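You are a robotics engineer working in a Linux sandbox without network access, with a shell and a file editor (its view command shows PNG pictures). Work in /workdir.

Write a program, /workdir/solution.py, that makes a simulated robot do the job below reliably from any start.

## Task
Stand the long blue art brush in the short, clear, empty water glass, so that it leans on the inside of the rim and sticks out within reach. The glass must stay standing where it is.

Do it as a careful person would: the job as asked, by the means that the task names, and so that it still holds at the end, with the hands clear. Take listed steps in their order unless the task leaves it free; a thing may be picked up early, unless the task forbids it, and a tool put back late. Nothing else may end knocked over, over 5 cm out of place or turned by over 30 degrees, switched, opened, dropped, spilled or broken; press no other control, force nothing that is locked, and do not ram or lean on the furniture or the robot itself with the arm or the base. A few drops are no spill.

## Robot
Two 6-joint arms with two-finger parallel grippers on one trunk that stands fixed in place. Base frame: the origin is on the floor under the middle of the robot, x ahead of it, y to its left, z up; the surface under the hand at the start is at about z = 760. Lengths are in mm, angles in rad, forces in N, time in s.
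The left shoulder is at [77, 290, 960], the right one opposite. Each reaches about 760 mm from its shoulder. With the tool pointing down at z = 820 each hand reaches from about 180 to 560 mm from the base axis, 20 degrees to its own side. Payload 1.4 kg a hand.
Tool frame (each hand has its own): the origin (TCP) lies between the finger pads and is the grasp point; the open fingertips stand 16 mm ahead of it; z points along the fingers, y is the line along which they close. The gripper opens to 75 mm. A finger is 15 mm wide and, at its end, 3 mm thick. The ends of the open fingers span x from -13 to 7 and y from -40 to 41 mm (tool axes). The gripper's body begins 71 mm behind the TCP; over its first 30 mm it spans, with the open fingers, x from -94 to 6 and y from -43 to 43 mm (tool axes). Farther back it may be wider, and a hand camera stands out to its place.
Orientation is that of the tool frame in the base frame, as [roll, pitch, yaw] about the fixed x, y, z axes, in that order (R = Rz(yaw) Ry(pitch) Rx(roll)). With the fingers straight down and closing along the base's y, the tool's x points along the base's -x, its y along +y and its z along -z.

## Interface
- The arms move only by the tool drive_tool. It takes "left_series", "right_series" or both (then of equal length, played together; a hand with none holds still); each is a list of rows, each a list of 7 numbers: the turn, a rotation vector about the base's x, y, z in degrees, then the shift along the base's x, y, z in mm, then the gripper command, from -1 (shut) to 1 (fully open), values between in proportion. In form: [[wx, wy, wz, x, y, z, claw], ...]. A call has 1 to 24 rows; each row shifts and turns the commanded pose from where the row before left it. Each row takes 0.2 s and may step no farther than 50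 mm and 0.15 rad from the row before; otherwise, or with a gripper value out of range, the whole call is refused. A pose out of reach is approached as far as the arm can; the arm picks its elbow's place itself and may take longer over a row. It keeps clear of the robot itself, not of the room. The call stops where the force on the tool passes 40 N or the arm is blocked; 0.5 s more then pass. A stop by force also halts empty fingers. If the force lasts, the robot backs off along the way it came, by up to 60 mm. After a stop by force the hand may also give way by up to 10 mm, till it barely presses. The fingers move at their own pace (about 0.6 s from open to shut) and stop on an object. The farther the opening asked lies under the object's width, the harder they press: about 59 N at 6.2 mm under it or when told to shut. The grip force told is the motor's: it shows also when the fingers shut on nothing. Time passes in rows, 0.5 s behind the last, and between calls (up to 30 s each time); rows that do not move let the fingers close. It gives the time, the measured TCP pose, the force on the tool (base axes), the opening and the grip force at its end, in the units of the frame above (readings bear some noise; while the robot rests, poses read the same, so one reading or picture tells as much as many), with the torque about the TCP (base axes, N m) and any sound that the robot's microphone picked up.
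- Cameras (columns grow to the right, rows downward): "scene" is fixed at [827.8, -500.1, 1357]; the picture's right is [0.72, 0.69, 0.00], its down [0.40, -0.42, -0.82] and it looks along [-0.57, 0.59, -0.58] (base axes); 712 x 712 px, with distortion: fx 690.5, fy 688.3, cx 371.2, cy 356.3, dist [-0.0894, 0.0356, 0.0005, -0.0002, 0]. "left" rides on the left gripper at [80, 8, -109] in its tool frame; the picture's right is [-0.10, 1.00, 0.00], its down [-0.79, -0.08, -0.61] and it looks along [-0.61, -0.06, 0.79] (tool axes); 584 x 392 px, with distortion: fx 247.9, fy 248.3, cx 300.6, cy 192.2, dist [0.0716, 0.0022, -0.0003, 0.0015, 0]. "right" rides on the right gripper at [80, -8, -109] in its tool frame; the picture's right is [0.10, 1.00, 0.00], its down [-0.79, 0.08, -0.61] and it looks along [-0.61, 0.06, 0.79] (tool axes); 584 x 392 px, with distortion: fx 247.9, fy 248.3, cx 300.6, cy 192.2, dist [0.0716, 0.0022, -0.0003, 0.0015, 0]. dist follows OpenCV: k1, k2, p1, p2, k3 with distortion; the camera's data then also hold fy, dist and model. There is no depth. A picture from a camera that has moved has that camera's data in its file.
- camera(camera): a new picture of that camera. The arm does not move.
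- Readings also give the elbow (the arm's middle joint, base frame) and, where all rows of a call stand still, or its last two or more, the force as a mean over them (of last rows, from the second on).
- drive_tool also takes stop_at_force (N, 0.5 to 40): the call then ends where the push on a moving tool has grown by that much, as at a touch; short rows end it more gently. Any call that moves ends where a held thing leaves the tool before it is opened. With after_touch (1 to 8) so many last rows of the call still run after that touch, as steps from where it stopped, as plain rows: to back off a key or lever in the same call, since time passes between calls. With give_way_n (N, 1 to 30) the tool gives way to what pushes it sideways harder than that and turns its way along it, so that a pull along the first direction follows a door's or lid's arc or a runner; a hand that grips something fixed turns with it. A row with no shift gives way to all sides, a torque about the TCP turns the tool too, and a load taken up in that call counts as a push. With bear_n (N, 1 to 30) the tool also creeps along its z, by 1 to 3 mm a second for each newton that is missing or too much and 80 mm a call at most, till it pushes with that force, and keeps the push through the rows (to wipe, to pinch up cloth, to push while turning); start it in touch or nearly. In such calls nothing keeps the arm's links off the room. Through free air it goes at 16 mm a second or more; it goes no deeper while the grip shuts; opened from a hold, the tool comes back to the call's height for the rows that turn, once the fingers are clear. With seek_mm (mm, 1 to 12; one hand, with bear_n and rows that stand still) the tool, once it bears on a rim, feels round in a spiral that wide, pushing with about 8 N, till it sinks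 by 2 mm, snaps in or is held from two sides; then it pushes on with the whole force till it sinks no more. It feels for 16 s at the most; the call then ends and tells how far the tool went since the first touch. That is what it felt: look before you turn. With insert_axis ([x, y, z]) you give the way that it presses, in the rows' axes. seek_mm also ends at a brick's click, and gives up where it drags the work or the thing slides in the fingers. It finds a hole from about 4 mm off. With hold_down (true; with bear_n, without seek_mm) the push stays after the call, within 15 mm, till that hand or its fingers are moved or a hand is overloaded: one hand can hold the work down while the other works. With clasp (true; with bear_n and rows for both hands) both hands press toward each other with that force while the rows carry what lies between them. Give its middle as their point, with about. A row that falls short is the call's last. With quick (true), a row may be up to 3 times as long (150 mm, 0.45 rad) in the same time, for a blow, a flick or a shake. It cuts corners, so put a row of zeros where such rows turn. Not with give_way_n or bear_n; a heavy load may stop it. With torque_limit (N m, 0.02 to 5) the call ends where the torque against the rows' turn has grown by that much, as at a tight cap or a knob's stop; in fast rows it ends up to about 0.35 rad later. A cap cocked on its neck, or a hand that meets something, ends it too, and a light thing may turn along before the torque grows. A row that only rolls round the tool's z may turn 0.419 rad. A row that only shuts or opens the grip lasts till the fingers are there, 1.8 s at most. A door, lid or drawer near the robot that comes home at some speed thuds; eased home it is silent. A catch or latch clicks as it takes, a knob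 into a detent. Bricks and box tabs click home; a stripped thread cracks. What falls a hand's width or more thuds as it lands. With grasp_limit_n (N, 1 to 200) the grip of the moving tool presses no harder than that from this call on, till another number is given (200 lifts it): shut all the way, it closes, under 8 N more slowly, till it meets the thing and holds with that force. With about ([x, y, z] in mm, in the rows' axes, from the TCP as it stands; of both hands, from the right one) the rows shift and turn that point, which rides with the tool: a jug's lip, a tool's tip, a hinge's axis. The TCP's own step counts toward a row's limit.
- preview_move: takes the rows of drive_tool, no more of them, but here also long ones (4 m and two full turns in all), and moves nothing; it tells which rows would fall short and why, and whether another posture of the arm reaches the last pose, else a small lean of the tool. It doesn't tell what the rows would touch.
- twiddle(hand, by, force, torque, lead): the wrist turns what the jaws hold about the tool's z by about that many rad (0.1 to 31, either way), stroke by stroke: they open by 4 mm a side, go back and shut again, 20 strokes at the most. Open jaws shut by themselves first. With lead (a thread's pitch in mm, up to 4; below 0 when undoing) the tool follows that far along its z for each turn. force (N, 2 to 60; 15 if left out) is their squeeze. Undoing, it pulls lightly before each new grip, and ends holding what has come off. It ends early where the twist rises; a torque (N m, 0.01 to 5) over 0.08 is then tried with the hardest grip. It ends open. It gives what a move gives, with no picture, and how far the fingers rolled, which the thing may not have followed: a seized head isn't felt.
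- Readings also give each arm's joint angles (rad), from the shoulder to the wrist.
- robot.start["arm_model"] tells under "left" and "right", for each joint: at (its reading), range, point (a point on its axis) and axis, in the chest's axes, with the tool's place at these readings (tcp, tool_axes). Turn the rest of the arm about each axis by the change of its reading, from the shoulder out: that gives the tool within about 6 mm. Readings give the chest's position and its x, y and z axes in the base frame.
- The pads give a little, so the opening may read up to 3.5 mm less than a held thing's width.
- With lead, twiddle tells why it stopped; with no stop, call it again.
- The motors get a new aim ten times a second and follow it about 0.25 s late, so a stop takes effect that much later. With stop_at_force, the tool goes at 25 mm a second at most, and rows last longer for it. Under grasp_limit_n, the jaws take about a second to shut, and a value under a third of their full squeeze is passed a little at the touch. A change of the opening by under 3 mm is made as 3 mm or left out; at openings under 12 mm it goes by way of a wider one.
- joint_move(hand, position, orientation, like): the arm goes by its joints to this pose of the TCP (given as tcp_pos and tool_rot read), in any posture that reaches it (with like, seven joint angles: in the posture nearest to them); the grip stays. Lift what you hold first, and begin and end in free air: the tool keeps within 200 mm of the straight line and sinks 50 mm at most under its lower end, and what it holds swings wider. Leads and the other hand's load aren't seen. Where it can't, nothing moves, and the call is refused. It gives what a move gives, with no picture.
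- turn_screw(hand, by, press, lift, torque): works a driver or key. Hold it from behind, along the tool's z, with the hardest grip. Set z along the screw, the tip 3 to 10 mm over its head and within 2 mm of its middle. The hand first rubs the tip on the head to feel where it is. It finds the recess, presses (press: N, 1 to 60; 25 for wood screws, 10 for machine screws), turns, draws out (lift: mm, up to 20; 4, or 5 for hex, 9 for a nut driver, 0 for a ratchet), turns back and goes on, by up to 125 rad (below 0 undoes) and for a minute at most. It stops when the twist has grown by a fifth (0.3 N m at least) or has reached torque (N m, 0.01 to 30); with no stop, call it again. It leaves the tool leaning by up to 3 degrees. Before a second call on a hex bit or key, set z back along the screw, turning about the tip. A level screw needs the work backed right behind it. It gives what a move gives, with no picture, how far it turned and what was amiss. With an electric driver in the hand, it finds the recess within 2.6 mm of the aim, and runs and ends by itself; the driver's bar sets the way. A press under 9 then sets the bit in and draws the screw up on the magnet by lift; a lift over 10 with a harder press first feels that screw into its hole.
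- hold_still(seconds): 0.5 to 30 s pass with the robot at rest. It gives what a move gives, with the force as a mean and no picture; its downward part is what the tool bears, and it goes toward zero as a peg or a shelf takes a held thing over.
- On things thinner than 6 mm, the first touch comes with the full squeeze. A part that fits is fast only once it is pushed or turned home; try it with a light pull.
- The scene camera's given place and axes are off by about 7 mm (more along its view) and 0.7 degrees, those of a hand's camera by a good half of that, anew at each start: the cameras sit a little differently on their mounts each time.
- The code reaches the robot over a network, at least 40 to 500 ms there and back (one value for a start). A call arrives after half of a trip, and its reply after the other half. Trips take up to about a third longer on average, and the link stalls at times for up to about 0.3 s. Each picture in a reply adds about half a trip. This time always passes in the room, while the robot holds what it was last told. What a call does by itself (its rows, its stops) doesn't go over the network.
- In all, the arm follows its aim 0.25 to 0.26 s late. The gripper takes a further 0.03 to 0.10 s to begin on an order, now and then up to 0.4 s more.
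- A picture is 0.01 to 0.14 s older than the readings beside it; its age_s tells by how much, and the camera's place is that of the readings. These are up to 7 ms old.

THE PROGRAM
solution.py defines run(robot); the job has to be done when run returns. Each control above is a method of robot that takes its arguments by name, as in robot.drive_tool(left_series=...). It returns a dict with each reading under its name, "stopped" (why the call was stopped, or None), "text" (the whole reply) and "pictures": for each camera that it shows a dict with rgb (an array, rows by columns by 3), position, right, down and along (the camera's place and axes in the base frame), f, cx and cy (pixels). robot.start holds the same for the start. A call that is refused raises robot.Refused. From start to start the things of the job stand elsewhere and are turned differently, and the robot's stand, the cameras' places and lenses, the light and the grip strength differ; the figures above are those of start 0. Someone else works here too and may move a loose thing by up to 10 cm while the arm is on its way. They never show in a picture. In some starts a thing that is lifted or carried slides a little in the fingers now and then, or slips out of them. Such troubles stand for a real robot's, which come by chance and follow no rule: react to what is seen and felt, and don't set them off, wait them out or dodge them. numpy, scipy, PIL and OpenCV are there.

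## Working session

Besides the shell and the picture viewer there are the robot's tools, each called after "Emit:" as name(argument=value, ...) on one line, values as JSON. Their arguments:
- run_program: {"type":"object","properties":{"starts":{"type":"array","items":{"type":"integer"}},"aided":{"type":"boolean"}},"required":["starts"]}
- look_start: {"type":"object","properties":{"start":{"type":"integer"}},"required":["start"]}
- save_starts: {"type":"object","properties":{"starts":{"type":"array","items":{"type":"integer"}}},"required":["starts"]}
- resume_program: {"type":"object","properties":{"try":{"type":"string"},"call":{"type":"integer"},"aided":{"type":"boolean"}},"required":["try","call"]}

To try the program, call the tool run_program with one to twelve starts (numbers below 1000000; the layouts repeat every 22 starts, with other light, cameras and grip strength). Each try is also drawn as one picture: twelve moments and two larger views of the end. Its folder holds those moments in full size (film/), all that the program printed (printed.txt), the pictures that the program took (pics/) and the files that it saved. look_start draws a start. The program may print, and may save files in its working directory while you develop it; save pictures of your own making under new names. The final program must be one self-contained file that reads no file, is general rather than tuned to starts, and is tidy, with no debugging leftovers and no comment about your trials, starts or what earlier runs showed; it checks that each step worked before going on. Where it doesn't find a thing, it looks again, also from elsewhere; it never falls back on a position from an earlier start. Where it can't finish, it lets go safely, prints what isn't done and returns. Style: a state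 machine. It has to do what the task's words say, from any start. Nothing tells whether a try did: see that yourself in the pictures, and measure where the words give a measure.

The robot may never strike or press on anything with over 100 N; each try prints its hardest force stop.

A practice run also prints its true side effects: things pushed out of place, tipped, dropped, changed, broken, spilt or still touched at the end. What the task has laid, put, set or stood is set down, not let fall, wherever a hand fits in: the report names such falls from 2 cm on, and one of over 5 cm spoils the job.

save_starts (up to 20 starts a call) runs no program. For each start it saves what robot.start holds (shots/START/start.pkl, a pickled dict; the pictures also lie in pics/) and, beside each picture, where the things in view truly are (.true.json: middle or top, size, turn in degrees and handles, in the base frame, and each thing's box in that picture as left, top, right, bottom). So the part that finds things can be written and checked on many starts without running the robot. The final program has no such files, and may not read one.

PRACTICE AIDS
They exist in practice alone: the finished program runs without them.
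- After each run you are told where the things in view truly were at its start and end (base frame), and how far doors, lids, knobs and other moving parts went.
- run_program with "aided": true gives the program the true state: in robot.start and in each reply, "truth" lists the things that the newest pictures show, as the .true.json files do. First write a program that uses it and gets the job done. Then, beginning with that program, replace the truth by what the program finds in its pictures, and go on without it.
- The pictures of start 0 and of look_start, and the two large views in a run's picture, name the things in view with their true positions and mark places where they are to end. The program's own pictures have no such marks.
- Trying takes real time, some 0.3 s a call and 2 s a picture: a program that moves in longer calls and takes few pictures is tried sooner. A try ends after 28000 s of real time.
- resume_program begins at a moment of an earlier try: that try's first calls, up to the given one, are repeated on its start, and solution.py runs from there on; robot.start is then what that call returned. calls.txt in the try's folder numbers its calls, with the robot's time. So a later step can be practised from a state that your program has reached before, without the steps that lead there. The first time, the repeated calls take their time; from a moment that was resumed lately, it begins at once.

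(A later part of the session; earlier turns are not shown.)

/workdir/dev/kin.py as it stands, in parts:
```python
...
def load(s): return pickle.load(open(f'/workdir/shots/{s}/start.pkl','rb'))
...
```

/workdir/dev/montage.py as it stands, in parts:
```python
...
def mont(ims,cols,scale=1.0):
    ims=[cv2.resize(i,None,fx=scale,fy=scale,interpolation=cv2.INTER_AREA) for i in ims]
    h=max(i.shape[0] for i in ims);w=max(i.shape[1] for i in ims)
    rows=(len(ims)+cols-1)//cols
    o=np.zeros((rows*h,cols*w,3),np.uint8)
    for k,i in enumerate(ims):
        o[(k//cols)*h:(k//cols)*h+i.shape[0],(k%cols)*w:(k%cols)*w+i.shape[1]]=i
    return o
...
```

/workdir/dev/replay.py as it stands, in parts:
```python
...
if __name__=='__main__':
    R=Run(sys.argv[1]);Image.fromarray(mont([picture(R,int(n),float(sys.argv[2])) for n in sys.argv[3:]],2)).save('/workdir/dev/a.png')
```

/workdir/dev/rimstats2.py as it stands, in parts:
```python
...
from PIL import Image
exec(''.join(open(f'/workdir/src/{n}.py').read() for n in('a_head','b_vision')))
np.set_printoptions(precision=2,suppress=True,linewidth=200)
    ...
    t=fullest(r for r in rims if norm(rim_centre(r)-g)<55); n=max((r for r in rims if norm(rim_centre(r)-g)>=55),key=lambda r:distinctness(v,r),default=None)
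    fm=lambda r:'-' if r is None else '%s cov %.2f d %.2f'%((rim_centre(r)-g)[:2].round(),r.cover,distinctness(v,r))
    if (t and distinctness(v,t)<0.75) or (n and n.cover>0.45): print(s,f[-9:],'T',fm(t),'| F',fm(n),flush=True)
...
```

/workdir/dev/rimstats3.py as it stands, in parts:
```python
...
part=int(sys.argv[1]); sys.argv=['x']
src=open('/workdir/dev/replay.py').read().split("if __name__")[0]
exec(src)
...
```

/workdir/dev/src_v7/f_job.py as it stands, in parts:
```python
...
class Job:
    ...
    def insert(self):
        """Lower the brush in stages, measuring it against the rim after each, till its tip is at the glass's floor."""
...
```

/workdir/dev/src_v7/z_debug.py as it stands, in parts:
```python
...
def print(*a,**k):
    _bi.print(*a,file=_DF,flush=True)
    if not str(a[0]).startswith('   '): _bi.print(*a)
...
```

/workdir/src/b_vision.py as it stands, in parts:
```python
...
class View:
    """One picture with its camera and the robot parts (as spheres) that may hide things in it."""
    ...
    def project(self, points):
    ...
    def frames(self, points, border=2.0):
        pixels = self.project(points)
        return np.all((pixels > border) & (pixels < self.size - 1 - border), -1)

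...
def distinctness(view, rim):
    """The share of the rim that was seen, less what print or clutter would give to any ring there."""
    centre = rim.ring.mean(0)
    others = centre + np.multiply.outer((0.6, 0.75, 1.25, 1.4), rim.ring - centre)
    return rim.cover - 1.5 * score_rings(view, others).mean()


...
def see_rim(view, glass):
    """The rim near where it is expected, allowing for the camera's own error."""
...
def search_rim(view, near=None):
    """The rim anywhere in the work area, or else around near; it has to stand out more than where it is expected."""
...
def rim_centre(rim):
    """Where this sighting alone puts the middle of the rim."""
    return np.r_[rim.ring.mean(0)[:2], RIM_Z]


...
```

Emit:
run_program(starts=[311,312,313,314,315,316,317,318,319,320,321])

```text
start 311: the program ran to its end; ended at 56 s after 40 calls; force stops 0; side effects: none; picture: runs/027_start311/film.png
truly, at the start (base frame, mm): art brush middle [627.0, 128.0, 765.0], turned -142.0 degrees; water jar top [455.0, 6.0, 769.0], turned 116.0 degrees; brush water glass middle [455.0, 6.0, 815.0], turned 116.0 degrees; pink dye pad lid middle [483.0, -280.0, 778.0], turned -111.0 degrees; yellow blending tool middle [357.0, -364.0, 796.0], turned -135.0 degrees; pink dye ink pad middle [483.0, -280.0, 773.0], turned -111.0 degrees; coral dye pad lid middle [468.0, -318.0, 778.0], turned -111.0 degrees; coral dye ink pad middle [468.0, -318.0, 773.0], turned -111.0 degrees; wooden stamp middle [269.0, -417.0, 772.0], turned -127.0 degrees; pink blending tool middle [407.0, -414.0, 796.0], turned -135.0 degrees; orange card flap middle [608.0, -219.0, 768.0], turned to -0.0 degrees (shut 0.0, open 178.0); wooden stamp middle [325.0, -453.0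, 772.0], turned -141.0 degrees
truly, at the end (base frame, mm): art brush middle [627.0, 128.0, 765.0], turned -142.0 degrees; water jar top [455.0, 6.0, 769.0], turned 116.0 degrees; yellow blending tool middle [357.0, -364.0, 796.0], turned -135.0 degrees; coral dye pad lid middle [468.0, -318.0, 778.0], turned -111.0 degrees; pink dye pad lid middle [483.0, -280.0, 778.0], turned -111.0 degrees; coral dye ink pad middle [468.0, -318.0, 773.0], turned -111.0 degrees; pink dye ink pad middle [483.0, -280.0, 773.0], turned -111.0 degrees; pink blending tool middle [407.0, -414.0, 796.0], turned -135.0 degrees; wooden stamp middle [269.0, -417.0, 772.0], turned -127.0 degrees; yellow pigment pad lid middle [567.0, -380.0, 815.0], turned -164.0 degrees; wooden stamp middle [325.0, -453.0, 772.0], turned -141.0 degrees; yellow pigment ink pad middle [567.0, -380.0, 809.0], turned -164.0 degrees; white blending tool middle [458.0, -461.0, 796.0], turned -135.0 degrees; red pigment pad lid middle [569.0, -379.0, 797.0], turned -159.0 degrees; red pigment ink pad middle [569.0, -379.0, 791.0], turned -159.0 degrees; green pigment pad lid middle [569.0, -375.0, 779.0], turned -157.0 degrees
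truly, parts that move: orange card flap turns from 0 (shut) to 178 (open) degrees: -0 at the start, -0 to -0 on the way, -0 at the end; punch lever turns from 0 (shut) to 15 (open) degrees: -0 at the start, -0 to -0 on the way, -0 at the end
survey
plan
post_lookout
post_lookout
post_lookout
post_lookout
post_lookout
  the free hand found no place from which it sees the glass
make_room
survey
  the glass was not found
give_up
Not done: the brush is not known to stand in the glass; the glass was not found.

start 312: the program ran to its end; ended at 69 s after 50 calls; force stops 0; side effects: none; picture: runs/027_start312/film.png
truly, at the start (base frame, mm): art brush middle [623.0, 62.0, 765.0], turned 161.0 degrees; water jar top [536.0, -97.0, 769.0], turned 60.0 degrees; brush water glass middle [536.0, -97.0, 815.0], turned 60.0 degrees; yellow blending tool middle [393.0, -399.0, 796.0], turned -135.0 degrees; pink dye pad lid middle [518.0, -315.0, 778.0], turned -111.0 degrees; pink dye ink pad middle [518.0, -315.0, 773.0], turned -111.0 degrees; coral dye pad lid middle [504.0, -353.0, 778.0], turned -111.0 degrees; coral dye ink pad middle [504.0, -353.0, 773.0], turned -111.0 degrees; wooden stamp middle [304.0, -452.0, 772.0], turned -127.0 degrees; pink blending tool middle [442.0, -449.0, 796.0], turned -135.0 degrees; wooden stamp middle [361.0, -488.0, 772.0], turned -141.0 degrees; orange card flap middle [643.0, -255.0, 768.0], turned to -0.0 degrees (shut 0.0, open 178.0); yellow pigment pad lid middle [602.0, -415.0, 815.0], turned -164.0 degrees; yellow pigment ink pad middle [602.0, -415.0, 809.0], turned -164.0 degrees; white blending tool middle [494.0, -496.0, 796.0], turned -135.0 degrees; orange greeting card middle [664.0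, -293.0, 767.0], turned -156.0 degrees
truly, at the end (base frame, mm): art brush middle [509.0, -99.0, 868.0], turned -179.0 degrees; water jar top [536.0, -97.0, 769.0], turned 60.0 degrees; brush water glass middle [536.0, -97.0, 815.0], turned 60.0 degrees; pink dye pad lid middle [518.0, -315.0, 778.0], turned -111.0 degrees; pink dye ink pad middle [518.0, -315.0, 773.0], turned -111.0 degrees; coral dye pad lid middle [504.0, -353.0, 778.0], turned -111.0 degrees; coral dye ink pad middle [504.0, -353.0, 773.0], turned -111.0 degrees; yellow pigment pad lid middle [602.0, -415.0, 815.0], turned -164.0 degrees; orange card flap middle [643.0, -255.0, 768.0], turned to -0.0 degrees (shut 0.0, open 178.0); yellow pigment ink pad middle [602.0, -415.0, 809.0], turned -164.0 degrees; yellow blending tool middle [393.0, -399.0, 796.0], turned -135.0 degrees; red pigment pad lid middle [604.0, -414.0, 797.0], turned -159.0 degrees; orange greeting card middle [664.0, -293.0, 767.0], turned -156.0 degrees; red pigment ink pad middle [604.0, -414.0, 791.0], turned -159.0 degrees; green pigment pad lid middle [605.0, -411.0, 779.0], turned -157.0 degrees; pink blending tool middle [442.0, -449.0, 796.0], turned -135.0 degrees
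truly, parts that move: orange card flap turns from 0 (shut) to 178 (open) degrees: -0 at the start, -0 to -0 on the way, -0 at the end; leaf folder flap turns from 0 (shut) to 178 (open) degrees: -0 at the start, -0 to -0 on the way, -0 at the end; dragonfly greeting card front turns from 0 (shut) to 178 (open) degrees: -0 at the start, -0 to -0 on the way, -0 at the end; flower folder flap turns from 0 (shut) to 178 (open) degrees: -0 at the start, -0 to -0 on the way, -0 at the end; pale pink greeting card front turns from 0 (shut) to 178 (open) degrees: -0 at the start, -0 to -0 on the way, -0 at the end
survey
plan
post_lookout
approach
  the brush is not where it was
survey
plan
post_lookout
approach
descend
pinch
carry
aim
insert
release
verify
finish
Done: the brush stands in the glass and leans on the rim.

start 313: the program ran to its end; ended at 70 s after 43 calls; force stops 0; side effects: none; picture: runs/027_start313/film.png
truly, at the start (base frame, mm): art brush middle [483.0, 84.0, 765.0], turned -101.0 degrees; water jar top [355.0, -116.0, 769.0], turned 17.0 degrees; brush water glass middle [355.0, -116.0, 815.0], turned 17.0 degrees; pink dye pad lid middle [483.0, -351.0, 778.0], turned -111.0 degrees; pink dye ink pad middle [483.0, -351.0, 773.0], turned -111.0 degrees; coral dye pad lid middle [468.0, -389.0, 778.0], turned -111.0 degrees; yellow blending tool middle [357.0, -435.0, 796.0], turned -135.0 degrees; coral dye ink pad middle [468.0, -389.0, 773.0], turned -111.0 degrees; orange card flap middle [608.0, -290.0, 768.0], turned to -0.0 degrees (shut 0.0, open 178.0); pink blending tool middle [407.0, -484.0, 796.0], turned -135.0 degrees; orange greeting card middle [629.0, -328.0, 767.0], turned -156.0 degrees;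 yellow pigment pad lid middle [567.0, -451.0, 815.0], turned -164.0 degrees
truly, at the end (base frame, mm): art brush middle [329.0, -123.0, 869.0], turned -164.0 degrees; water jar top [355.0, -116.0, 769.0], turned 17.0 degrees; brush water glass middle [355.0, -116.0, 815.0], turned 17.0 degrees; coral dye pad lid middle [468.0, -389.0, 778.0], turned -111.0 degrees; coral dye ink pad middle [468.0, -389.0, 773.0], turned -111.0 degrees; pink dye pad lid middle [483.0, -351.0, 778.0], turned -111.0 degrees; pink dye ink pad middle [483.0, -351.0, 773.0], turned -111.0 degrees; yellow pigment pad lid middle [567.0, -451.0, 815.0], turned -164.0 degrees; yellow pigment ink pad middle [567.0, -451.0, 809.0], turned -164.0 degrees; red pigment pad lid middle [569.0, -450.0, 797.0], turned -159.0 degrees; red pigment ink pad middle [569.0, -450.0, 791.0], turned -159.0 degrees; green pigment pad lid middle [569.0, -446.0, 779.0], turned -157.0 degrees; green pigment ink pad middle [569.0, -446.0, 773.0], turned -157.0 degrees
truly, parts that move: orange card flap turns from 0 (shut) to 178 (open) degrees: -0 at the start, -0 to -0 on the way, -0 at the end; leaf folder flap turns from 0 (shut) to 178 (open) degrees: -0 at the start, -0 to -0 on the way, -0 at the end; dragonfly greeting card front turns from 0 (shut) to 178 (open) degrees: -0 at the start, -0 to -0 on the way, -0 at the end; flower folder flap turns from 0 (shut) to 178 (open) degrees: -0 at the start, -0 to -0 on the way, -0 at the end
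survey
plan
post_lookout
approach
descend
pinch
carry
aim
insert
release
verify
finish
Done: the brush stands in the glass and leans on the rim.

start 314: the program ran to its end; ended at 58 s after 46 calls; force stops 0; side effects: none; picture: runs/027_start314/film.png
truly, at the start (base frame, mm): art brush middle [482.0, 1.0, 765.0], turned -4.0 degrees; water jar top [397.0, -212.0, 769.0], turned -32.0 degrees; brush water glass middle [397.0, -212.0, 815.0], turned -32.0 degrees; pink dye pad lid middle [483.0, -351.0, 778.0], turned -111.0 degrees; yellow blending tool middle [357.0, -435.0, 796.0], turned -135.0 degrees; pink dye ink pad middle [483.0, -351.0, 773.0], turned -111.0 degrees; coral dye pad lid middle [468.0, -389.0, 778.0], turned -111.0 degrees; coral dye ink pad middle [468.0, -389.0, 773.0], turned -111.0 degrees; pink blending tool middle [407.0, -484.0, 796.0], turned -135.0 degrees; wooden stamp middle [269.0, -488.0, 772.0], turned -127.0 degrees; orange card flap middle [608.0, -290.0, 768.0], turned to -0.0 degrees (shut 0.0, open 178.0); wooden stamp middle [325.0, -523.0, 772.0], turned -141.0 degrees; yellow pigment pad lid middle [567.0, -451.0, 815.0], turned -164.0 degrees; yellow pigment ink pad middle [567.0, -451.0, 809.0], turned -164.0 degrees; red pigment pad lid middle [569.0, -450.0, 797.0], turned -159.0 degrees; red pigment ink pad middle [569.0, -450.0, 791.0], turned -159.0 degrees
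truly, at the end (base frame, mm): art brush middle [374.0, -228.0, 869.0], turned 16.0 degrees; water jar top [397.0, -212.0, 769.0], turned -32.0 degrees; brush water glass middle [397.0, -212.0, 815.0], turned -32.0 degrees; yellow blending tool middle [357.0, -435.0, 796.0], turned -135.0 degrees; pink dye pad lid middle [483.0, -351.0, 778.0], turned -111.0 degrees; pink dye ink pad middle [483.0, -351.0, 773.0], turned -111.0 degrees; coral dye pad lid middle [468.0, -389.0, 778.0], turned -111.0 degrees; wooden stamp middle [269.0, -488.0, 772.0], turned -127.0 degrees; pink blending tool middle [407.0, -484.0, 796.0], turned -135.0 degrees
truly, parts that move: orange card flap turns from 0 (shut) to 178 (open) degrees: -0 at the start, -0 to -0 on the way, -0 at the end; dragonfly greeting card front turns from 0 (shut) to 178 (open) degrees: -0 at the start, -0 to -0 on the way, -0 at the end; leaf folder flap turns from 0 (shut) to 178 (open) degrees: -0 at the start, -0 to -0 on the way, -0 at the end; flower folder flap turns from 0 (shut) to 178 (open) degrees: -0 at the start, -0 to -0 on the way, -0 at the end
survey
plan
post_lookout
approach
descend
pinch
carry
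aim
insert
release
verify
finish
Done: the brush stands in the glass and leans on the rim.

start 315: the program ran to its end; ended at 59 s after 42 calls; force stops 0; side effects: none; picture: runs/027_start315/film.png
truly, at the start (base frame, mm): art brush middle [421.0, 107.0, 765.0], turned 51.0 degrees; water jar top [371.0, -42.0, 769.0], turned 37.0 degrees; brush water glass middle [371.0, -42.0, 815.0], turned 37.0 degrees; pink dye pad lid middle [412.0, -280.0, 778.0], turned -111.0 degrees; pink dye ink pad middle [412.0, -280.0, 773.0], turned -111.0 degrees; yellow blending tool middle [286.0, -364.0, 796.0], turned -135.0 degrees; coral dye pad lid middle [397.0, -318.0, 778.0], turned -111.0 degrees; coral dye ink pad middle [397.0, -318.0, 773.0], turned -111.0 degrees; orange card flap middle [537.0, -219.0, 768.0], turned to -0.0 degrees (shut 0.0, open 178.0); pink blending tool middle [336.0, -414.0, 796.0], turned -135.0 degrees; wooden stamp middle [198.0, -417.0, 772.0], turned -127.0 degrees; yellow pigment pad lid middle [496.0, -380.0, 815.0], turned -164.0 degrees; orange greeting card middle [558.0, -258.0, 767.0], turned -156.0 degrees; yellow pigment ink pad middle [496.0, -380.0, 809.0], turned -164.0 degrees; red pigment pad lid middle [498.0, -379.0, 797.0], turned -159.0 degrees; wooden stamp middle [255.0, -453.0, 772.0], turned -141.0 degrees
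truly, at the end (base frame, mm): art brush middle [349.0, -57.0, 869.0], turned -149.0 degrees; water jar top [371.0, -42.0, 769.0], turned 37.0 degrees; orange card flap middle [537.0, -219.0, 768.0], turned to -0.0 degrees (shut 0.0, open 178.0); pink dye pad lid middle [412.0, -280.0, 778.0], turned -111.0 degrees; brush water glass middle [371.0, -42.0, 815.0], turned 37.0 degrees; orange greeting card middle [558.0, -258.0, 767.0], turned -156.0 degrees; pink dye ink pad middle [412.0, -280.0, 773.0], turned -111.0 degrees; coral dye pad lid middle [397.0, -318.0, 778.0], turned -111.0 degrees; glass craft mat middle [631.0, -210.0, 763.0], turned -135.0 degrees; dragonfly greeting card front middle [669.0, -175.0, 771.0], turned to -0.0 degrees (shut 0.0, open 178.0); dragonfly greeting card middle [668.0, -175.0, 769.0], turned -130.0 degrees; yellow blending tool middle [286.0, -364.0, 796.0], turned -135.0 degrees; flower folder flap middle [773.0, -60.0, 774.0], turned to -0.0 degrees (shut 0.0, open 178.0); flower embossing folder middle [773.0, -60.0, 772.0], turned -113.0 degrees; leaf folder flap middle [775.0, -12.0, 769.0], turned to -0.0 degrees (shut 0.0, open 178.0); leaf embossing folder middle [775.0, -12.0, 767.0], turned -104.0 degrees
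truly, parts that move: orange card flap turns from 0 (shut) to 178 (open) degrees: -0 at the start, -0 to -0 on the way, -0 at the end; pale pink greeting card front turns from 0 (shut) to 178 (open) degrees: -0 at the start, -0 to -0 on the way, -0 at the end; dragonfly greeting card front turns from 0 (shut) to 178 (open) degrees: -0 at the start, -0 to -0 on the way, -0 at the end; leaf folder flap turns from 0 (shut) to 178 (open) degrees: -0 at the start, -0 to -0 on the way, -0 at the end; flower folder flap turns from 0 (shut) to 178 (open) degrees: -0 at the start, -0 to -0 on the way, -0 at the end
survey
plan
post_lookout
approach
descend
pinch
carry
aim
insert
release
verify
finish
Done: the brush stands in the glass and leans on the rim.

start 316: the program ran to its end; ended at 59 s after 44 calls; force stops 0; side effects: none; picture: runs/027_start316/film.png
truly, at the start (base frame, mm): art brush middle [540.0, 50.0, 765.0], turned -22.0 degrees; water jar top [419.0, -47.0, 769.0], turned -75.0 degrees; brush water glass middle [419.0, -47.0, 815.0], turned -75.0 degrees; yellow blending tool middle [357.0, -364.0, 796.0], turned -135.0 degrees; pink dye pad lid middle [483.0, -280.0, 778.0], turned -111.0 degrees; pink dye ink pad middle [483.0, -280.0, 773.0], turned -111.0 degrees; coral dye pad lid middle [468.0, -318.0, 778.0], turned -111.0 degrees; coral dye ink pad middle [468.0, -318.0, 773.0], turned -111.0 degrees; wooden stamp middle [269.0, -417.0, 772.0], turned -127.0 degrees; pink blending tool middle [407.0, -414.0, 796.0], turned -135.0 degrees; wooden stamp middle [325.0, -452.0, 772.0], turned -141.0 degrees; orange card flap middle [608.0, -219.0, 768.0], turned to -0.0 degrees (shut 0.0, open 178.0); yellow pigment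 pad lid middle [567.0, -380.0, 815.0], turned -164.0 degrees; yellow pigment ink pad middle [567.0, -380.0, 809.0], turned -164.0 degrees; red pigment pad lid middle [569.0, -379.0, 797.0], turned -159.0 degrees; white blending tool middle [458.0, -461.0, 796.0], turned -135.0 degrees
truly, at the end (base frame, mm): art brush middle [391.0, -38.0, 875.0], turned -19.0 degrees; water jar top [419.0, -47.0, 769.0], turned -75.0 degrees; brush water glass middle [419.0, -47.0, 815.0], turned -75.0 degrees; pink dye pad lid middle [483.0, -280.0, 778.0], turned -111.0 degrees; pink dye ink pad middle [483.0, -280.0, 773.0], turned -111.0 degrees; orange card flap middle [608.0, -219.0, 768.0], turned to -0.0 degrees (shut 0.0, open 178.0); coral dye pad lid middle [468.0, -318.0, 778.0], turned -111.0 degrees; coral dye ink pad middle [468.0, -318.0, 773.0], turned -111.0 degrees; yellow pigment pad lid middle [567.0, -380.0, 815.0], turned -164.0 degrees; orange greeting card middle [629.0, -258.0, 767.0], turned -156.0 degrees; yellow pigment ink pad middle [567.0, -380.0, 809.0], turned -164.0 degrees; red pigment pad lid middle [569.0, -379.0, 797.0], turned -159.0 degrees; red pigment ink pad middle [569.0, -379.0, 791.0], turned -159.0 degrees; green pigment pad lid middle [569.0, -375.0, 779.0], turned -157.0 degrees; glass craft mat middle [702.0, -210.0, 763.0], turned -135.0 degrees; green pigment ink pad middle [569.0, -375.0, 773.0], turned -157.0 degrees
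truly, parts that move: orange card flap turns from 0 (shut) to 178 (open) degrees: -0 at the start, -0 to -0 on the way, -0 at the end; dragonfly greeting card front turns from 0 (shut) to 178 (open) degrees: -0 at the start, -0 to -0 on the way, -0 at the end
survey
plan
post_lookout
approach
descend
pinch
carry
aim
insert
release
verify
finish
Done: the brush stands in the glass and leans on the rim.

start 317: the program ran to its end; ended at 107 s after 73 calls; force stops 0; side effects: none; picture: runs/027_start317/film.png
truly, at the start (base frame, mm): art brush middle [622.0, 113.0, 765.0], turned 86.0 degrees; water jar top [429.0, -40.0, 769.0], turned -139.0 degrees; brush water glass middle [429.0, -40.0, 815.0], turned -139.0 degrees; pink dye pad lid middle [447.0, -315.0, 778.0], turned -111.0 degrees; pink dye ink pad middle [447.0, -315.0, 773.0], turned -111.0 degrees; coral dye pad lid middle [433.0, -353.0, 778.0], turned -111.0 degrees; yellow blending tool middle [322.0, -399.0, 796.0], turned -135.0 degrees; coral dye ink pad middle [433.0, -353.0, 773.0], turned -111.0 degrees; orange card flap middle [573.0, -255.0, 768.0], turned to -0.0 degrees (shut 0.0, open 178.0); pink blending tool middle [371.0, -449.0, 796.0], turned -135.0 degrees; wooden stamp middle [233.0, -453.0, 772.0], turned -127.0 degrees; orange greeting card middle [593.0, -293.0, 767.0], turned -156.0 degrees; yellow pigment pad lid middle [531.0, -415.0, 815.0], turned -164.0 degrees; yellow pigment ink pad middle [531.0, -415.0, 809.0], turned -164.0 degrees; red pigment pad lid middle [533.0, -414.0, 797.0], turned -159.0 degrees; red pigment ink pad middle [533.0, -414.0, 791.0], turned -159.0 degrees
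truly, at the end (base frame, mm): art brush middle [406.0, -26.0, 869.0], turned 164.0 degrees; water jar top [429.0, -40.0, 769.0], turned -139.0 degrees; brush water glass middle [429.0, -40.0, 815.0], turned -139.0 degrees; pink dye pad lid middle [447.0, -315.0, 778.0], turned -111.0 degrees; coral dye pad lid middle [433.0, -353.0, 778.0], turned -111.0 degrees; yellow blending tool middle [322.0, -399.0, 796.0], turned -135.0 degrees; pink dye ink pad middle [447.0, -315.0, 773.0], turned -111.0 degrees; coral dye ink pad middle [433.0, -353.0, 773.0], turned -111.0 degrees; yellow pigment pad lid middle [531.0, -415.0, 815.0], turned -164.0 degrees; yellow pigment ink pad middle [531.0, -415.0, 809.0], turned -164.0 degrees; red pigment ink pad middle [533.0, -414.0, 791.0], turned -159.0 degrees; green pigment pad lid middle [534.0, -411.0, 779.0], turned -157.0 degrees; green pigment ink pad middle [534.0, -411.0, 773.0], turned -157.0 degrees; orange card flap middle [573.0, -255.0, 768.0], turned to -0.0 degrees (shut 0.0, open 178.0); wooden stamp middle [290.0, -488.0, 772.0], turned -141.0 degrees; wooden stamp middle [233.0, -453.0, 772.0], turned -127.0 degrees
truly, parts that move: orange card flap turns from 0 (shut) to 178 (open) degrees: -0 at the start, -0 to -0 on the way, -0 at the end; leaf folder flap turns from 0 (shut) to 178 (open) degrees: -0 at the start, -0 to -0 on the way, -0 at the end; flower folder flap turns from 0 (shut) to 178 (open) degrees: -0 at the start, -0 to -0 on the way, -0 at the end; peach card blank front turns from 0 (shut) to 178 (open) degrees: 2.4 at the start, 2.4 to 2.4 on the way, 2.4 at the end; dragonfly greeting card front turns from 0 (shut) to 178 (open) degrees: -0 at the start, -0 to -0 on the way, -0 at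 the end
survey
plan
approach
descend
slide
step_back
survey
plan
post_lookout
approach
descend
pinch
carry
aim
insert
release
verify
finish
Done: the brush stands in the glass and leans on the rim.

start 318: the program ran to its end; ended at 85 s after 45 calls; force stops 0; side effects: none; picture: runs/027_start318/film.png
truly, at the start (base frame, mm): art brush middle [506.0, 103.0, 765.0], turned -79.0 degrees; water jar top [386.0, -115.0, 769.0], turned -49.0 degrees; brush water glass middle [386.0, -115.0, 815.0], turned -49.0 degrees; pink dye pad lid middle [483.0, -280.0, 778.0], turned -111.0 degrees; pink dye ink pad middle [483.0, -280.0, 773.0], turned -111.0 degrees; yellow blending tool middle [357.0, -364.0, 796.0], turned -135.0 degrees; coral dye pad lid middle [468.0, -318.0, 778.0], turned -111.0 degrees; coral dye ink pad middle [468.0, -318.0, 773.0], turned -111.0 degrees; pink blending tool middle [407.0, -414.0, 796.0], turned -135.0 degrees; wooden stamp middle [269.0, -417.0, 772.0], turned -127.0 degrees; orange card flap middle [608.0, -219.0, 768.0], turned to -0.0 degrees (shut 0.0, open 178.0); wooden stamp middle [325.0, -453.0, 772.0], turned -141.0 degrees; yellow pigment pad lid middle [567.0, -380.0, 815.0], turned -164.0 degrees; yellow pigment ink pad middle [567.0, -380.0, 809.0], turned -164.0 degrees; orange greeting card middle [629.0, -258.0, 767.0], turned -156.0 degrees; red pigment pad lid middle [569.0, -379.0, 797.0], turned -159.0 degrees
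truly, at the end (base frame, mm): art brush middle [368.0, -135.0, 869.0], turned -146.0 degrees; water jar top [386.0, -115.0, 769.0], turned -49.0 degrees; yellow blending tool middle [357.0, -364.0, 796.0], turned -135.0 degrees; coral dye pad lid middle [468.0, -318.0, 778.0], turned -111.0 degrees; pink dye pad lid middle [483.0, -280.0, 778.0], turned -111.0 degrees; coral dye ink pad middle [468.0, -318.0, 773.0], turned -111.0 degrees; pink dye ink pad middle [483.0, -280.0, 773.0], turned -111.0 degrees; brush water glass middle [386.0, -115.0, 815.0], turned -49.0 degrees; pink blending tool middle [407.0, -414.0, 796.0], turned -135.0 degrees; yellow pigment pad lid middle [567.0, -380.0, 815.0], turned -164.0 degrees; yellow pigment ink pad middle [567.0, -380.0, 809.0], turned -164.0 degrees; white blending tool middle [458.0, -461.0, 796.0], turned -135.0 degrees; wooden stamp middle [269.0, -417.0, 772.0], turned -127.0 degrees; red pigment pad lid middle [569.0, -379.0, 797.0], turned -159.0 degrees; wooden stamp middle [325.0, -453.0, 772.0], turned -141.0 degrees; red pigment ink pad middle [569.0, -379.0, 791.0], turned -159.0 degrees
truly, parts that move: orange card flap turns from 0 (shut) to 178 (open) degrees: -0 at the start, -0 to -0 on the way, -0 at the end; dragonfly greeting card front turns from 0 (shut) to 178 (open) degrees: -0 at the start, -0 to -0 on the way, -0 at the end; leaf folder flap turns from 0 (shut) to 178 (open) degrees: -0 at the start, -0 to -0 on the way, -0 at the end; flower folder flap turns from 0 (shut) to 178 (open) degrees: -0 at the start, -0 to -0 on the way, -0 at the end
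survey
plan
post_lookout
approach
descend
pinch
carry
aim
insert
release
verify
finish
Done: the brush stands in the glass and leans on the rim.

start 319: the program ran to its end; ended at 60 s after 45 calls; force stops 0; side effects: none; picture: runs/027_start319/film.png
truly, at the start (base frame, mm): art brush middle [523.0, 112.0, 765.0], turned 10.0 degrees; water jar top [443.0, -69.0, 769.0], turned -116.0 degrees; brush water glass middle [443.0, -69.0, 815.0], turned -116.0 degrees; yellow blending tool middle [392.0, -329.0, 796.0], turned -135.0 degrees; pink dye pad lid middle [518.0, -245.0, 778.0], turned -111.0 degrees; pink dye ink pad middle [518.0, -245.0, 773.0], turned -111.0 degrees; coral dye pad lid middle [503.0, -283.0, 778.0], turned -111.0 degrees; coral dye ink pad middle [503.0, -283.0, 773.0], turned -111.0 degrees; wooden stamp middle [304.0, -382.0, 772.0], turned -127.0 degrees; pink blending tool middle [442.0, -378.0, 796.0], turned -135.0 degrees; wooden stamp middle [361.0, -417.0, 772.0], turned -141.0 degrees; orange card flap middle [643.0, -184.0, 768.0], turned to -0.0 degrees (shut 0.0, open 178.0); yellow pigment pad lid middle [602.0, -345.0, 815.0], turned -164.0 degrees; yellow pigment ink pad middle [602.0, -345.0, 809.0], turned -164.0 degrees; white blending tool middle [494.0, -426.0, 796.0], turned -135.0 degrees; red pigment pad lid middle [604.0, -344.0, 797.0], turned -159.0 degrees
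truly, at the end (base frame, mm): art brush middle [418.0, -60.0, 868.0], turned -23.0 degrees; water jar top [443.0, -69.0, 769.0], turned -116.0 degrees; pink dye pad lid middle [518.0, -245.0, 778.0], turned -111.0 degrees; yellow pigment pad lid middle [602.0, -345.0, 815.0], turned -164.0 degrees; coral dye pad lid middle [503.0, -283.0, 778.0], turned -111.0 degrees; pink dye ink pad middle [518.0, -245.0, 773.0], turned -111.0 degrees; yellow pigment ink pad middle [602.0, -345.0, 809.0], turned -164.0 degrees; coral dye ink pad middle [503.0, -283.0, 773.0], turned -111.0 degrees; red pigment pad lid middle [604.0, -344.0, 797.0], turned -159.0 degrees; red pigment ink pad middle [604.0, -344.0, 791.0], turned -159.0 degrees; brush water glass middle [443.0, -69.0, 815.0], turned -116.0 degrees; green pigment pad lid middle [605.0, -340.0, 779.0], turned -157.0 degrees; orange card flap middle [643.0, -184.0, 768.0], turned to -0.0 degrees (shut 0.0, open 178.0); green pigment ink pad middle [605.0, -340.0, 773.0], turned -157.0 degrees; orange greeting card middle [664.0, -222.0, 767.0], turned -156.0 degrees; yellow blending tool middle [392.0, -329.0, 796.0], turned -135.0 degrees
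truly, parts that move: orange card flap turns from 0 (shut) to 178 (open) degrees: -0 at the start, -0 to -0 on the way, -0 at the end
survey
plan
post_lookout
approach
descend
pinch
carry
aim
insert
release
verify
finish
Done: the brush stands in the glass and leans on the rim.

start 320: the program ran to its end; ended at 82 s after 51 calls; force stops 0; side effects: none; picture: runs/027_start320/film.png
truly, at the start (base frame, mm): art brush middle [609.0, 163.0, 765.0], turned 75.0 degrees; water jar top [411.0, -111.0, 769.0], turned 74.0 degrees; brush water glass middle [411.0, -111.0, 815.0], turned 74.0 degrees; yellow blending tool middle [357.0, -364.0, 796.0], turned -135.0 degrees; pink dye pad lid middle [483.0, -280.0, 778.0], turned -111.0 degrees; pink dye ink pad middle [483.0, -280.0, 773.0], turned -111.0 degrees; coral dye pad lid middle [468.0, -318.0, 778.0], turned -111.0 degrees; coral dye ink pad middle [468.0, -318.0, 773.0], turned -111.0 degrees; wooden stamp middle [269.0, -417.0, 772.0], turned -127.0 degrees; pink blending tool middle [407.0, -414.0, 796.0], turned -135.0 degrees; orange card flap middle [608.0, -219.0, 768.0], turned to -0.0 degrees (shut 0.0, open 178.0); wooden stamp middle [325.0, -453.0, 772.0], turned -141.0 degrees; yellow pigment pad lid middle [567.0, -380.0, 815.0], turned -164.0 degrees; yellow pigment ink pad middle [567.0, -380.0, 809.0], turned -164.0 degrees; red pigment pad lid middle [569.0, -379.0, 797.0], turned -159.0 degrees; orange greeting card middle [629.0, -258.0, 767.0], turned -156.0 degrees
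truly, at the end (base frame, mm): art brush middle [388.0, -96.0, 868.0], turned 151.0 degrees; water jar top [411.0, -111.0, 769.0], turned 74.0 degrees; yellow blending tool middle [357.0, -364.0, 796.0], turned -135.0 degrees; pink blending tool middle [407.0, -414.0, 796.0], turned -135.0 degrees; coral dye pad lid middle [468.0, -318.0, 778.0], turned -111.0 degrees; yellow pigment pad lid middle [567.0, -380.0, 815.0], turned -164.0 degrees; coral dye ink pad middle [468.0, -318.0, 773.0], turned -111.0 degrees; wooden stamp middle [325.0, -453.0, 772.0], turned -141.0 degrees; yellow pigment ink pad middle [567.0, -380.0, 809.0], turned -164.0 degrees; pink dye pad lid middle [483.0, -280.0, 778.0], turned -111.0 degrees; pink dye ink pad middle [483.0, -280.0, 773.0], turned -111.0 degrees; wooden stamp middle [269.0, -417.0, 772.0], turned -127.0 degrees; red pigment ink pad middle [569.0, -379.0, 791.0], turned -159.0 degrees; brush water glass middle [411.0, -111.0, 815.0], turned 74.0 degrees; green pigment ink pad middle [569.0, -375.0, 773.0], turned -157.0 degrees; pink mousse lid middle [635.0, -435.0, 799.0], turned -133.0 degrees
truly, parts that move: orange card flap turns from 0 (shut) to 178 (open) degrees: -0 at the start, -0 to -0 on the way, -0 at the end; leaf folder flap turns from 0 (shut) to 178 (open) degrees: -0 at the start, -0 to -0 on the way, -0 at the end
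survey
plan
post_lookout
approach
descend
pinch
carry
aim
insert
release
verify
finish
Done: the brush stands in the glass and leans on the rim.

start 321: the program ran to its end; ended at 65 s after 43 calls; force stops 0; side effects: none; picture: runs/027_start321/film.png
truly, at the start (base frame, mm): art brush middle [513.0, 35.0, 765.0], turned 86.0 degrees; water jar top [349.0, -98.0, 769.0], turned 71.0 degrees; brush water glass middle [349.0, -98.0, 815.0], turned 71.0 degrees; pink dye pad lid middle [483.0, -351.0, 778.0], turned -111.0 degrees; pink dye ink pad middle [483.0, -351.0, 773.0], turned -111.0 degrees; yellow blending tool middle [357.0, -435.0, 796.0], turned -135.0 degrees; coral dye pad lid middle [468.0, -389.0, 778.0], turned -111.0 degrees; coral dye ink pad middle [468.0, -389.0, 773.0], turned -111.0 degrees; orange card flap middle [608.0, -290.0, 768.0], turned to -0.0 degrees (shut 0.0, open 178.0); wooden stamp middle [269.0, -488.0, 772.0], turned -127.0 degrees; pink blending tool middle [407.0, -484.0, 796.0], turned -135.0 degrees; orange greeting card middle [629.0, -328.0, 767.0], turned -156.0 degrees; yellow pigment pad lid middle [567.0, -451.0, 815.0], turned -164.0 degrees; yellow pigment ink pad middle [567.0, -451.0, 809.0], turned -164.0 degrees; red pigment pad lid middle [569.0, -449.0, 797.0], turned -159.0 degrees; red pigment ink pad middle [569.0, -449.0, 791.0], turned -159.0 degrees
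truly, at the end (base frame, mm): art brush middle [331.0, -78.0, 869.0], turned 141.0 degrees; water jar top [349.0, -98.0, 769.0], turned 71.0 degrees; pink dye pad lid middle [483.0, -351.0, 778.0], turned -111.0 degrees; pink dye ink pad middle [483.0, -351.0, 773.0], turned -111.0 degrees; yellow blending tool middle [357.0, -435.0, 796.0], turned -135.0 degrees; brush water glass middle [349.0, -98.0, 815.0], turned 71.0 degrees; orange card flap middle [608.0, -290.0, 768.0], turned to -0.0 degrees (shut 0.0, open 178.0); wooden stamp middle [269.0, -488.0, 772.0], turned -127.0 degrees; orange greeting card middle [629.0, -328.0, 767.0], turned -156.0 degrees; glass craft mat middle [702.0, -281.0, 763.0], turned -135.0 degrees; pale pink greeting card front middle [700.0, -355.0, 771.0], turned to -0.0 degrees (shut 0.0, open 178.0); pale pink greeting card middle [700.0, -355.0, 770.0], turned -149.0 degrees; dragonfly greeting card front middle [739.0, -246.0, 771.0], turned to -0.0 degrees (shut 0.0, open 178.0); dragonfly greeting card middle [739.0, -246.0, 769.0], turned -130.0 degrees
truly, parts that move: orange card flap turns from 0 (shut) to 178 (open) degrees: -0 at the start, -0 to -0 on the way, -0 at the end; pale pink greeting card front turns from 0 (shut) to 178 (open) degrees: -0 at the start, -0 to -0 on the way, -0 at the end; dragonfly greeting card front turns from 0 (shut) to 178 (open) degrees: -0 at the start, -0 to -0 on the way, -0 at the end; leaf folder flap turns from 0 (shut) to 178 (open) degrees: -0 at the start, -0 to -0 on the way, -0 at the end; flower folder flap turns from 0 (shut) to 178 (open) degrees: -0 at the start, -0 to -0 on the way, -0 at the end
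survey
plan
post_lookout
approach
descend
pinch
carry
aim
insert
release
verify
finish
Done: the brush stands in the glass and leans on the rim.
```

```bash
cd /workdir; ls runs/027_start311/pics/*.png | xargs -n1 basename | tr '\n' ' '; cat dev/montage.py | head -20; cat > /tmp/t311.py <<'EOF'
import sys, json, glob, numpy as np
sys.path.insert(0,'/workdir/dev')
from montage import mont
from PIL import Image
exec(''.join(open(f'/workdir/src/{n}.py').read() for n in('a_head','b_vision')))
np.set_printoptions(precision=2,suppress=True,linewidth=200)
def pic(p):
    d=json.load(open(p+'.json')); d['rgb']=np.array(Image.open(p+'.png').convert('RGB')); return d
g=np.array([455,6,870.]);ims=[]
for f in sorted(glob.glob('/workdir/runs/027_start311/pics/*.png')):
    P=pic(f[:-4]);v=View(P, np.array([[0,0,-1000,1.]]), None if 'scene' in f else np.zeros(3))
    r=search_rim(v); r2=see_rim(v,g)
    fm=lambda r:'-' if r is None else '%s cov %.2f d %.2f'%((rim_centre(r)-g)[:2].round(),r.cover,distinctness(v,r))
    print(f[-14:],'search',fm(r),'| see',fm(r2))
    if v.frames(g):
        c=v.project(g); im=cv2.getRectSubPix(P['rgb'],(130,130),tuple(map(float,c))); im=cv2.resize(im,None,fx=2.3,fy=2.3,interpolation=cv2.INTER_CUBIC)
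        cv2.putText(im,f.split('/')[-1][:-4],(3,18),0,.6,(255,0,255),2); ims.append(im)
Image.fromarray(mont(ims[:30],6)).save('/workdir/dev/a.png')
EOF
python3 /tmp/t311.py
```

```text
000_left.png 000_right.png 000_scene.png 001_scene.png 002_scene.png 004_right.png 005_scene.png 007_right.png 008_scene.png 010_right.png 011_scene.png 013_right.png 014_scene.png 018_scene.png 019_left.png 020_right.png 021_scene.png 022_left.png 023_right.png 026_scene.png 027_left.png 029_scene.png 030_right.png 032_scene.png 033_left.png 036_scene.png 037_right.png 040_scene.png 041_left.png 043_scene.png 044_right.png import sys,pickle,numpy as np,cv2
from PIL import Image
def mont(ims,cols,scale=1.0):
    ims=[cv2.resize(i,None,fx=scale,fy=scale,interpolation=cv2.INTER_AREA) for i in ims]
    h=max(i.shape[0] for i in ims);w=max(i.shape[1] for i in ims)
    rows=(len(ims)+cols-1)//cols
    o=np.zeros((rows*h,cols*w,3),np.uint8)
    for k,i in enumerate(ims):
        o[(k//cols)*h:(k//cols)*h+i.shape[0],(k%cols)*w:(k%cols)*w+i.shape[1]]=i
    return o
if __name__=='__main__':
    for a in range(0,24,6):
        ims=[]
        for s in range(a,a+6):
            st=pickle.load(open(f'shots/{s}/start.pkl','rb'))
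            im=st['pictures']['scene']['rgb'].copy()
            cv2.putText(im,str(s),(10,30),0,1,(255,255,0),2)
            ims.append(im)
        Image.fromarray(mont(ims,3,0.9)).save(f'dev/m{a}.png')
s/000_left.png search - | see -
/000_right.png search [44. 21.] cov 0.62 d 0.62 | see [-1.  9.] cov 0.59 d 0.59
/000_scene.png search [ 123. -173.] cov 0.55 d 0.53 | see [3. 3.] cov 0.59 d 0.55
/001_scene.png search [ 123. -173.] cov 0.56 d 0.52 | see [3. 3.] cov 0.64 d 0.59
/002_scene.png search [ 123. -173.] cov 0.56 d 0.52 | see [3. 3.] cov 0.59 d 0.54
/004_right.png search [ -6. -13.] cov 0.61 d 0.60 | see [ -5. -16.] cov 0.73 d 0.72
/005_scene.png search [1. 8.] cov 0.53 d 0.49 | see [3. 3.] cov 0.53 d 0.49
/007_right.png search - | see [-1. 34.] cov 0.47 d 0.46
/008_scene.png search [1. 8.] cov 0.58 d 0.53 | see [3. 3.] cov 0.58 d 0.53
/010_right.png search [-15. -28.] cov 0.84 d 0.84 | see [-9. -1.] cov 0.83 d 0.83
/011_scene.png search [-2.  9.] cov 0.52 d 0.48 | see [3. 3.] cov 0.56 d 0.51
/013_right.png search - | see -
/014_scene.png search [1. 8.] cov 0.56 d 0.51 | see [3. 3.] cov 0.58 d 0.52
/018_scene.png search - | see -
s/019_left.png search - | see -
/020_right.png search - | see -
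/021_scene.png search - | see -
s/022_left.png search - | see -
/023_right.png search - | see -
/026_scene.png search - | see -
s/027_left.png search - | see -
/029_scene.png search - | see -
/030_right.png search - | see -
/032_scene.png search - | see [6. 5.] cov 0.47 d 0.40
s/033_left.png search - | see [16.  2.] cov 0.42 d 0.39
/036_scene.png search - | see [6. 5.] cov 0.50 d 0.43
/037_right.png search - | see -
/040_scene.png search - | see -
s/041_left.png search - | see [ 88. -28.] cov 0.45 d 0.43
/043_scene.png search - | see -
/044_right.png search - | see -
```

View /workdir/dev/a.png

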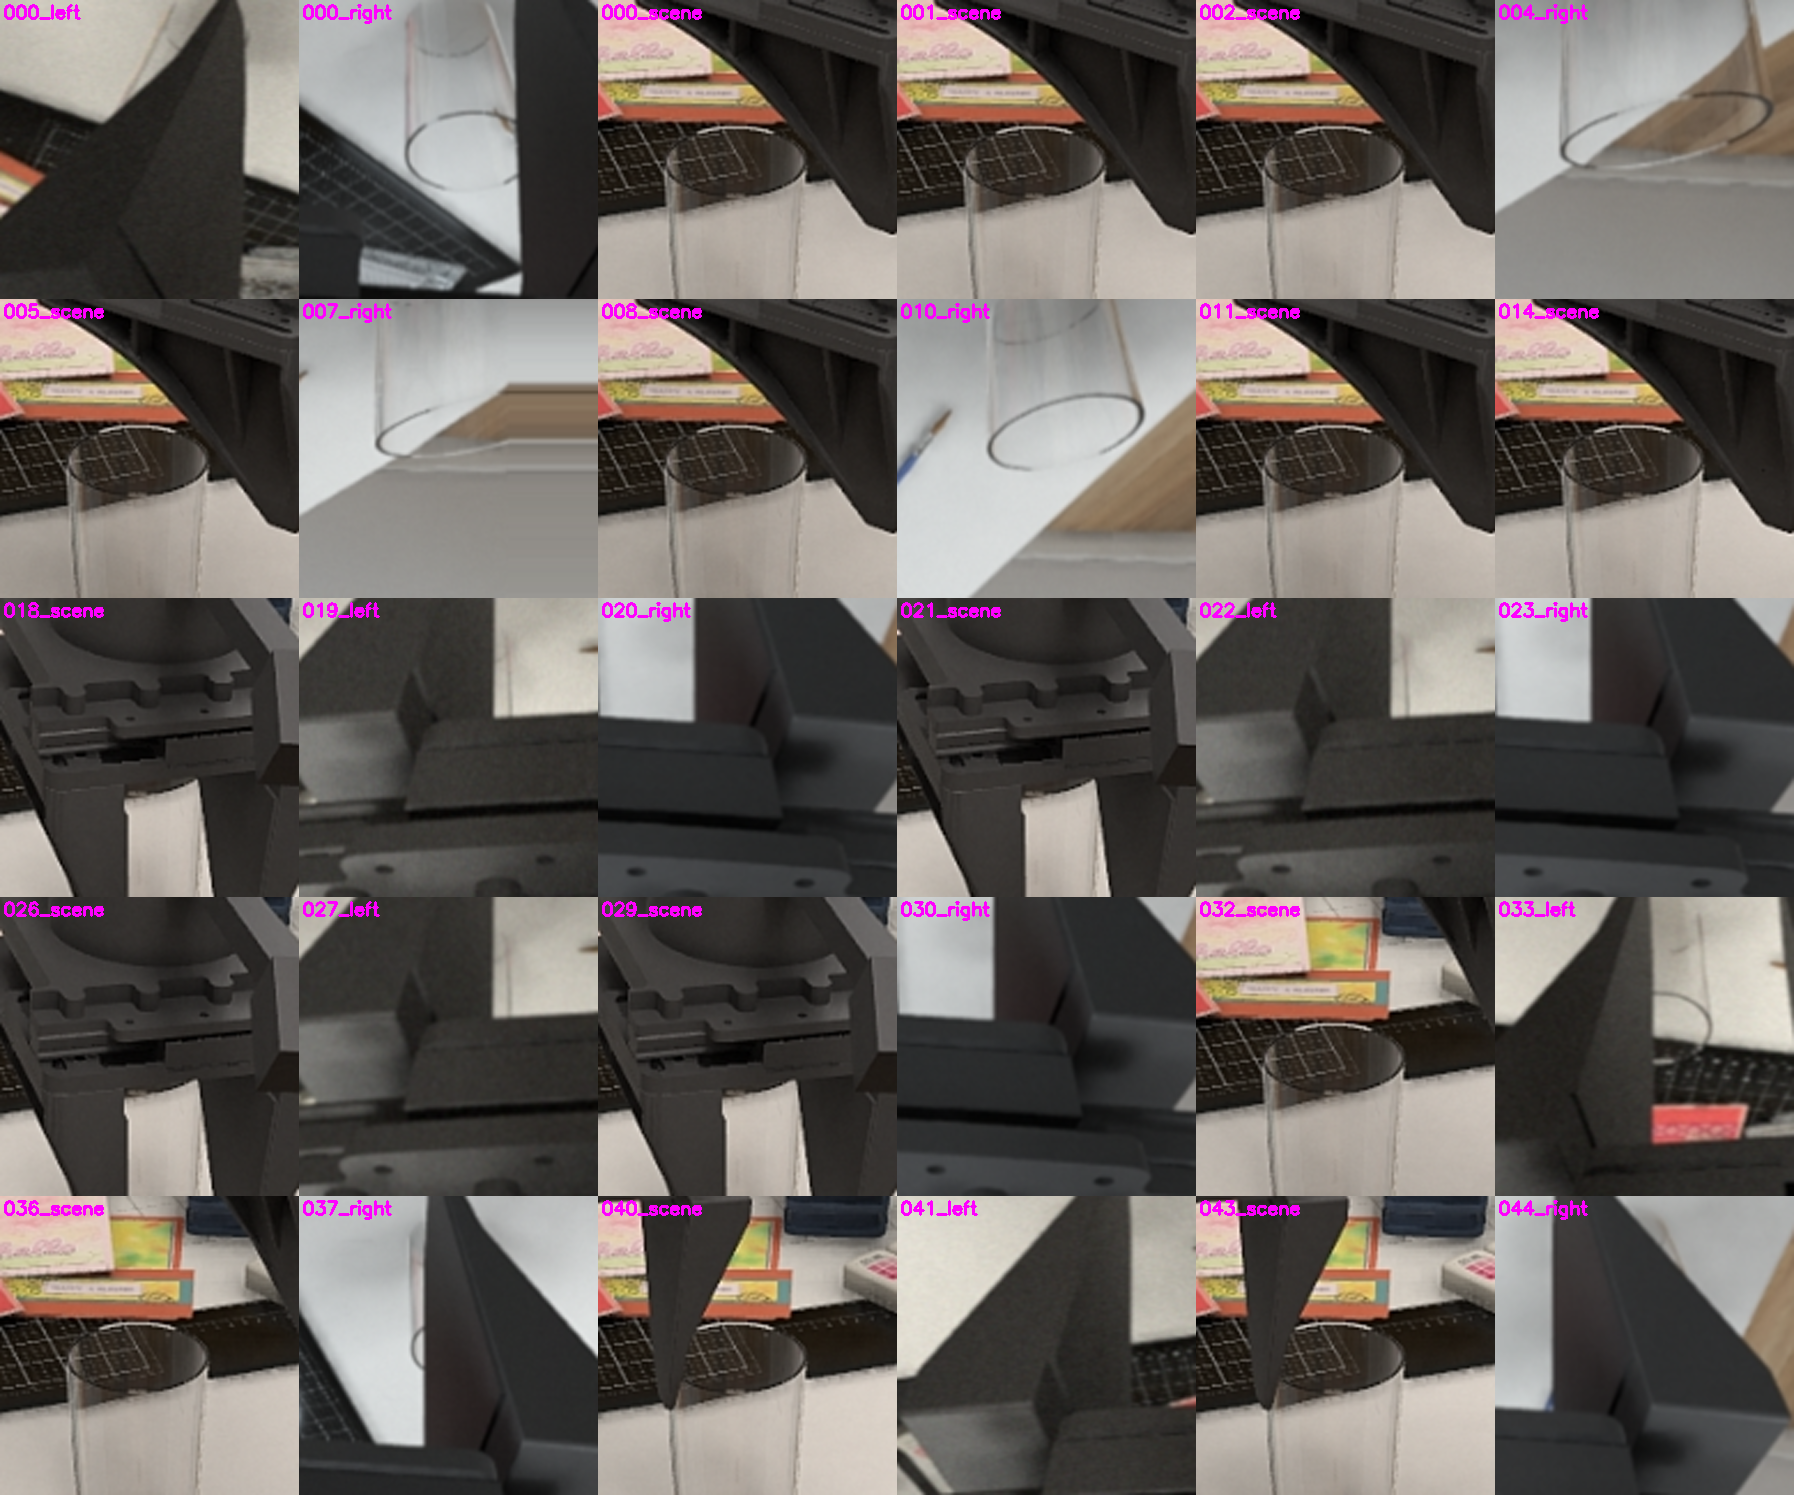

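View /workdir/runs/027_start311/pics/000_scene.png

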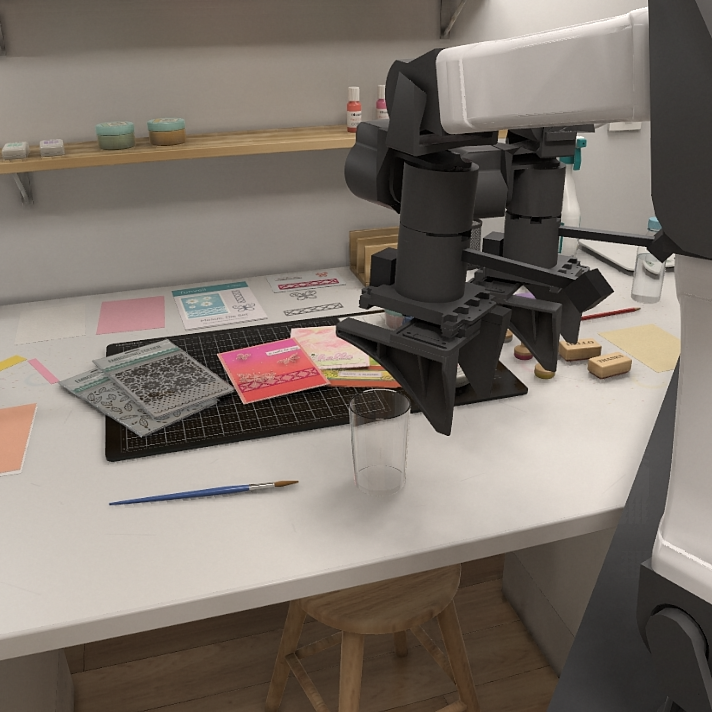

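Emit:
save_starts(starts=[311,301,40,41,42,43,44,45,46,47,48,49,50,51,52,53,54,55,56,57])

```text
shots/311: start.pkl, pics/000_scene.true.json, pics/000_right.true.json, pics/000_left.true.json
shots/301: start.pkl, pics/000_scene.true.json, pics/000_right.true.json, pics/000_left.true.json
shots/40: start.pkl, pics/000_scene.true.json, pics/000_right.true.json, pics/000_left.true.json
shots/41: start.pkl, pics/000_scene.true.json, pics/000_right.true.json, pics/000_left.true.json
shots/42: start.pkl, pics/000_scene.true.json, pics/000_right.true.json, pics/000_left.true.json
shots/43: start.pkl, pics/000_scene.true.json, pics/000_right.true.json, pics/000_left.true.json
shots/44: start.pkl, pics/000_scene.true.json, pics/000_right.true.json, pics/000_left.true.json
shots/45: start.pkl, pics/000_scene.true.json, pics/000_right.true.json, pics/000_left.true.json
shots/46: start.pkl, pics/000_scene.true.json, pics/000_right.true.json, pics/000_left.true.json
shots/47: start.pkl, pics/000_scene.true.json, pics/000_right.true.json, pics/000_left.true.json
shots/48: start.pkl, pics/000_scene.true.json, pics/000_right.true.json, pics/000_left.true.json
shots/49: start.pkl, pics/000_scene.true.json, pics/000_right.true.json, pics/000_left.true.json
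shots/50: start.pkl, pics/000_scene.true.json, pics/000_right.true.json, pics/000_left.true.json
shots/51: start.pkl, pics/000_scene.true.json, pics/000_right.true.json, pics/000_left.true.json
shots/52: start.pkl, pics/000_scene.true.json, pics/000_right.true.json, pics/000_left.true.json
shots/53: start.pkl, pics/000_scene.true.json, pics/000_right.true.json, pics/000_left.true.json
shots/54: start.pkl, pics/000_scene.true.json, pics/000_right.true.json, pics/000_left.true.json
shots/55: start.pkl, pics/000_scene.true.json, pics/000_right.true.json, pics/000_left.true.json
shots/56: start.pkl, pics/000_scene.true.json, pics/000_right.true.json, pics/000_left.true.json
shots/57: start.pkl, pics/000_scene.true.json, pics/000_right.true.json, pics/000_left.true.json
```

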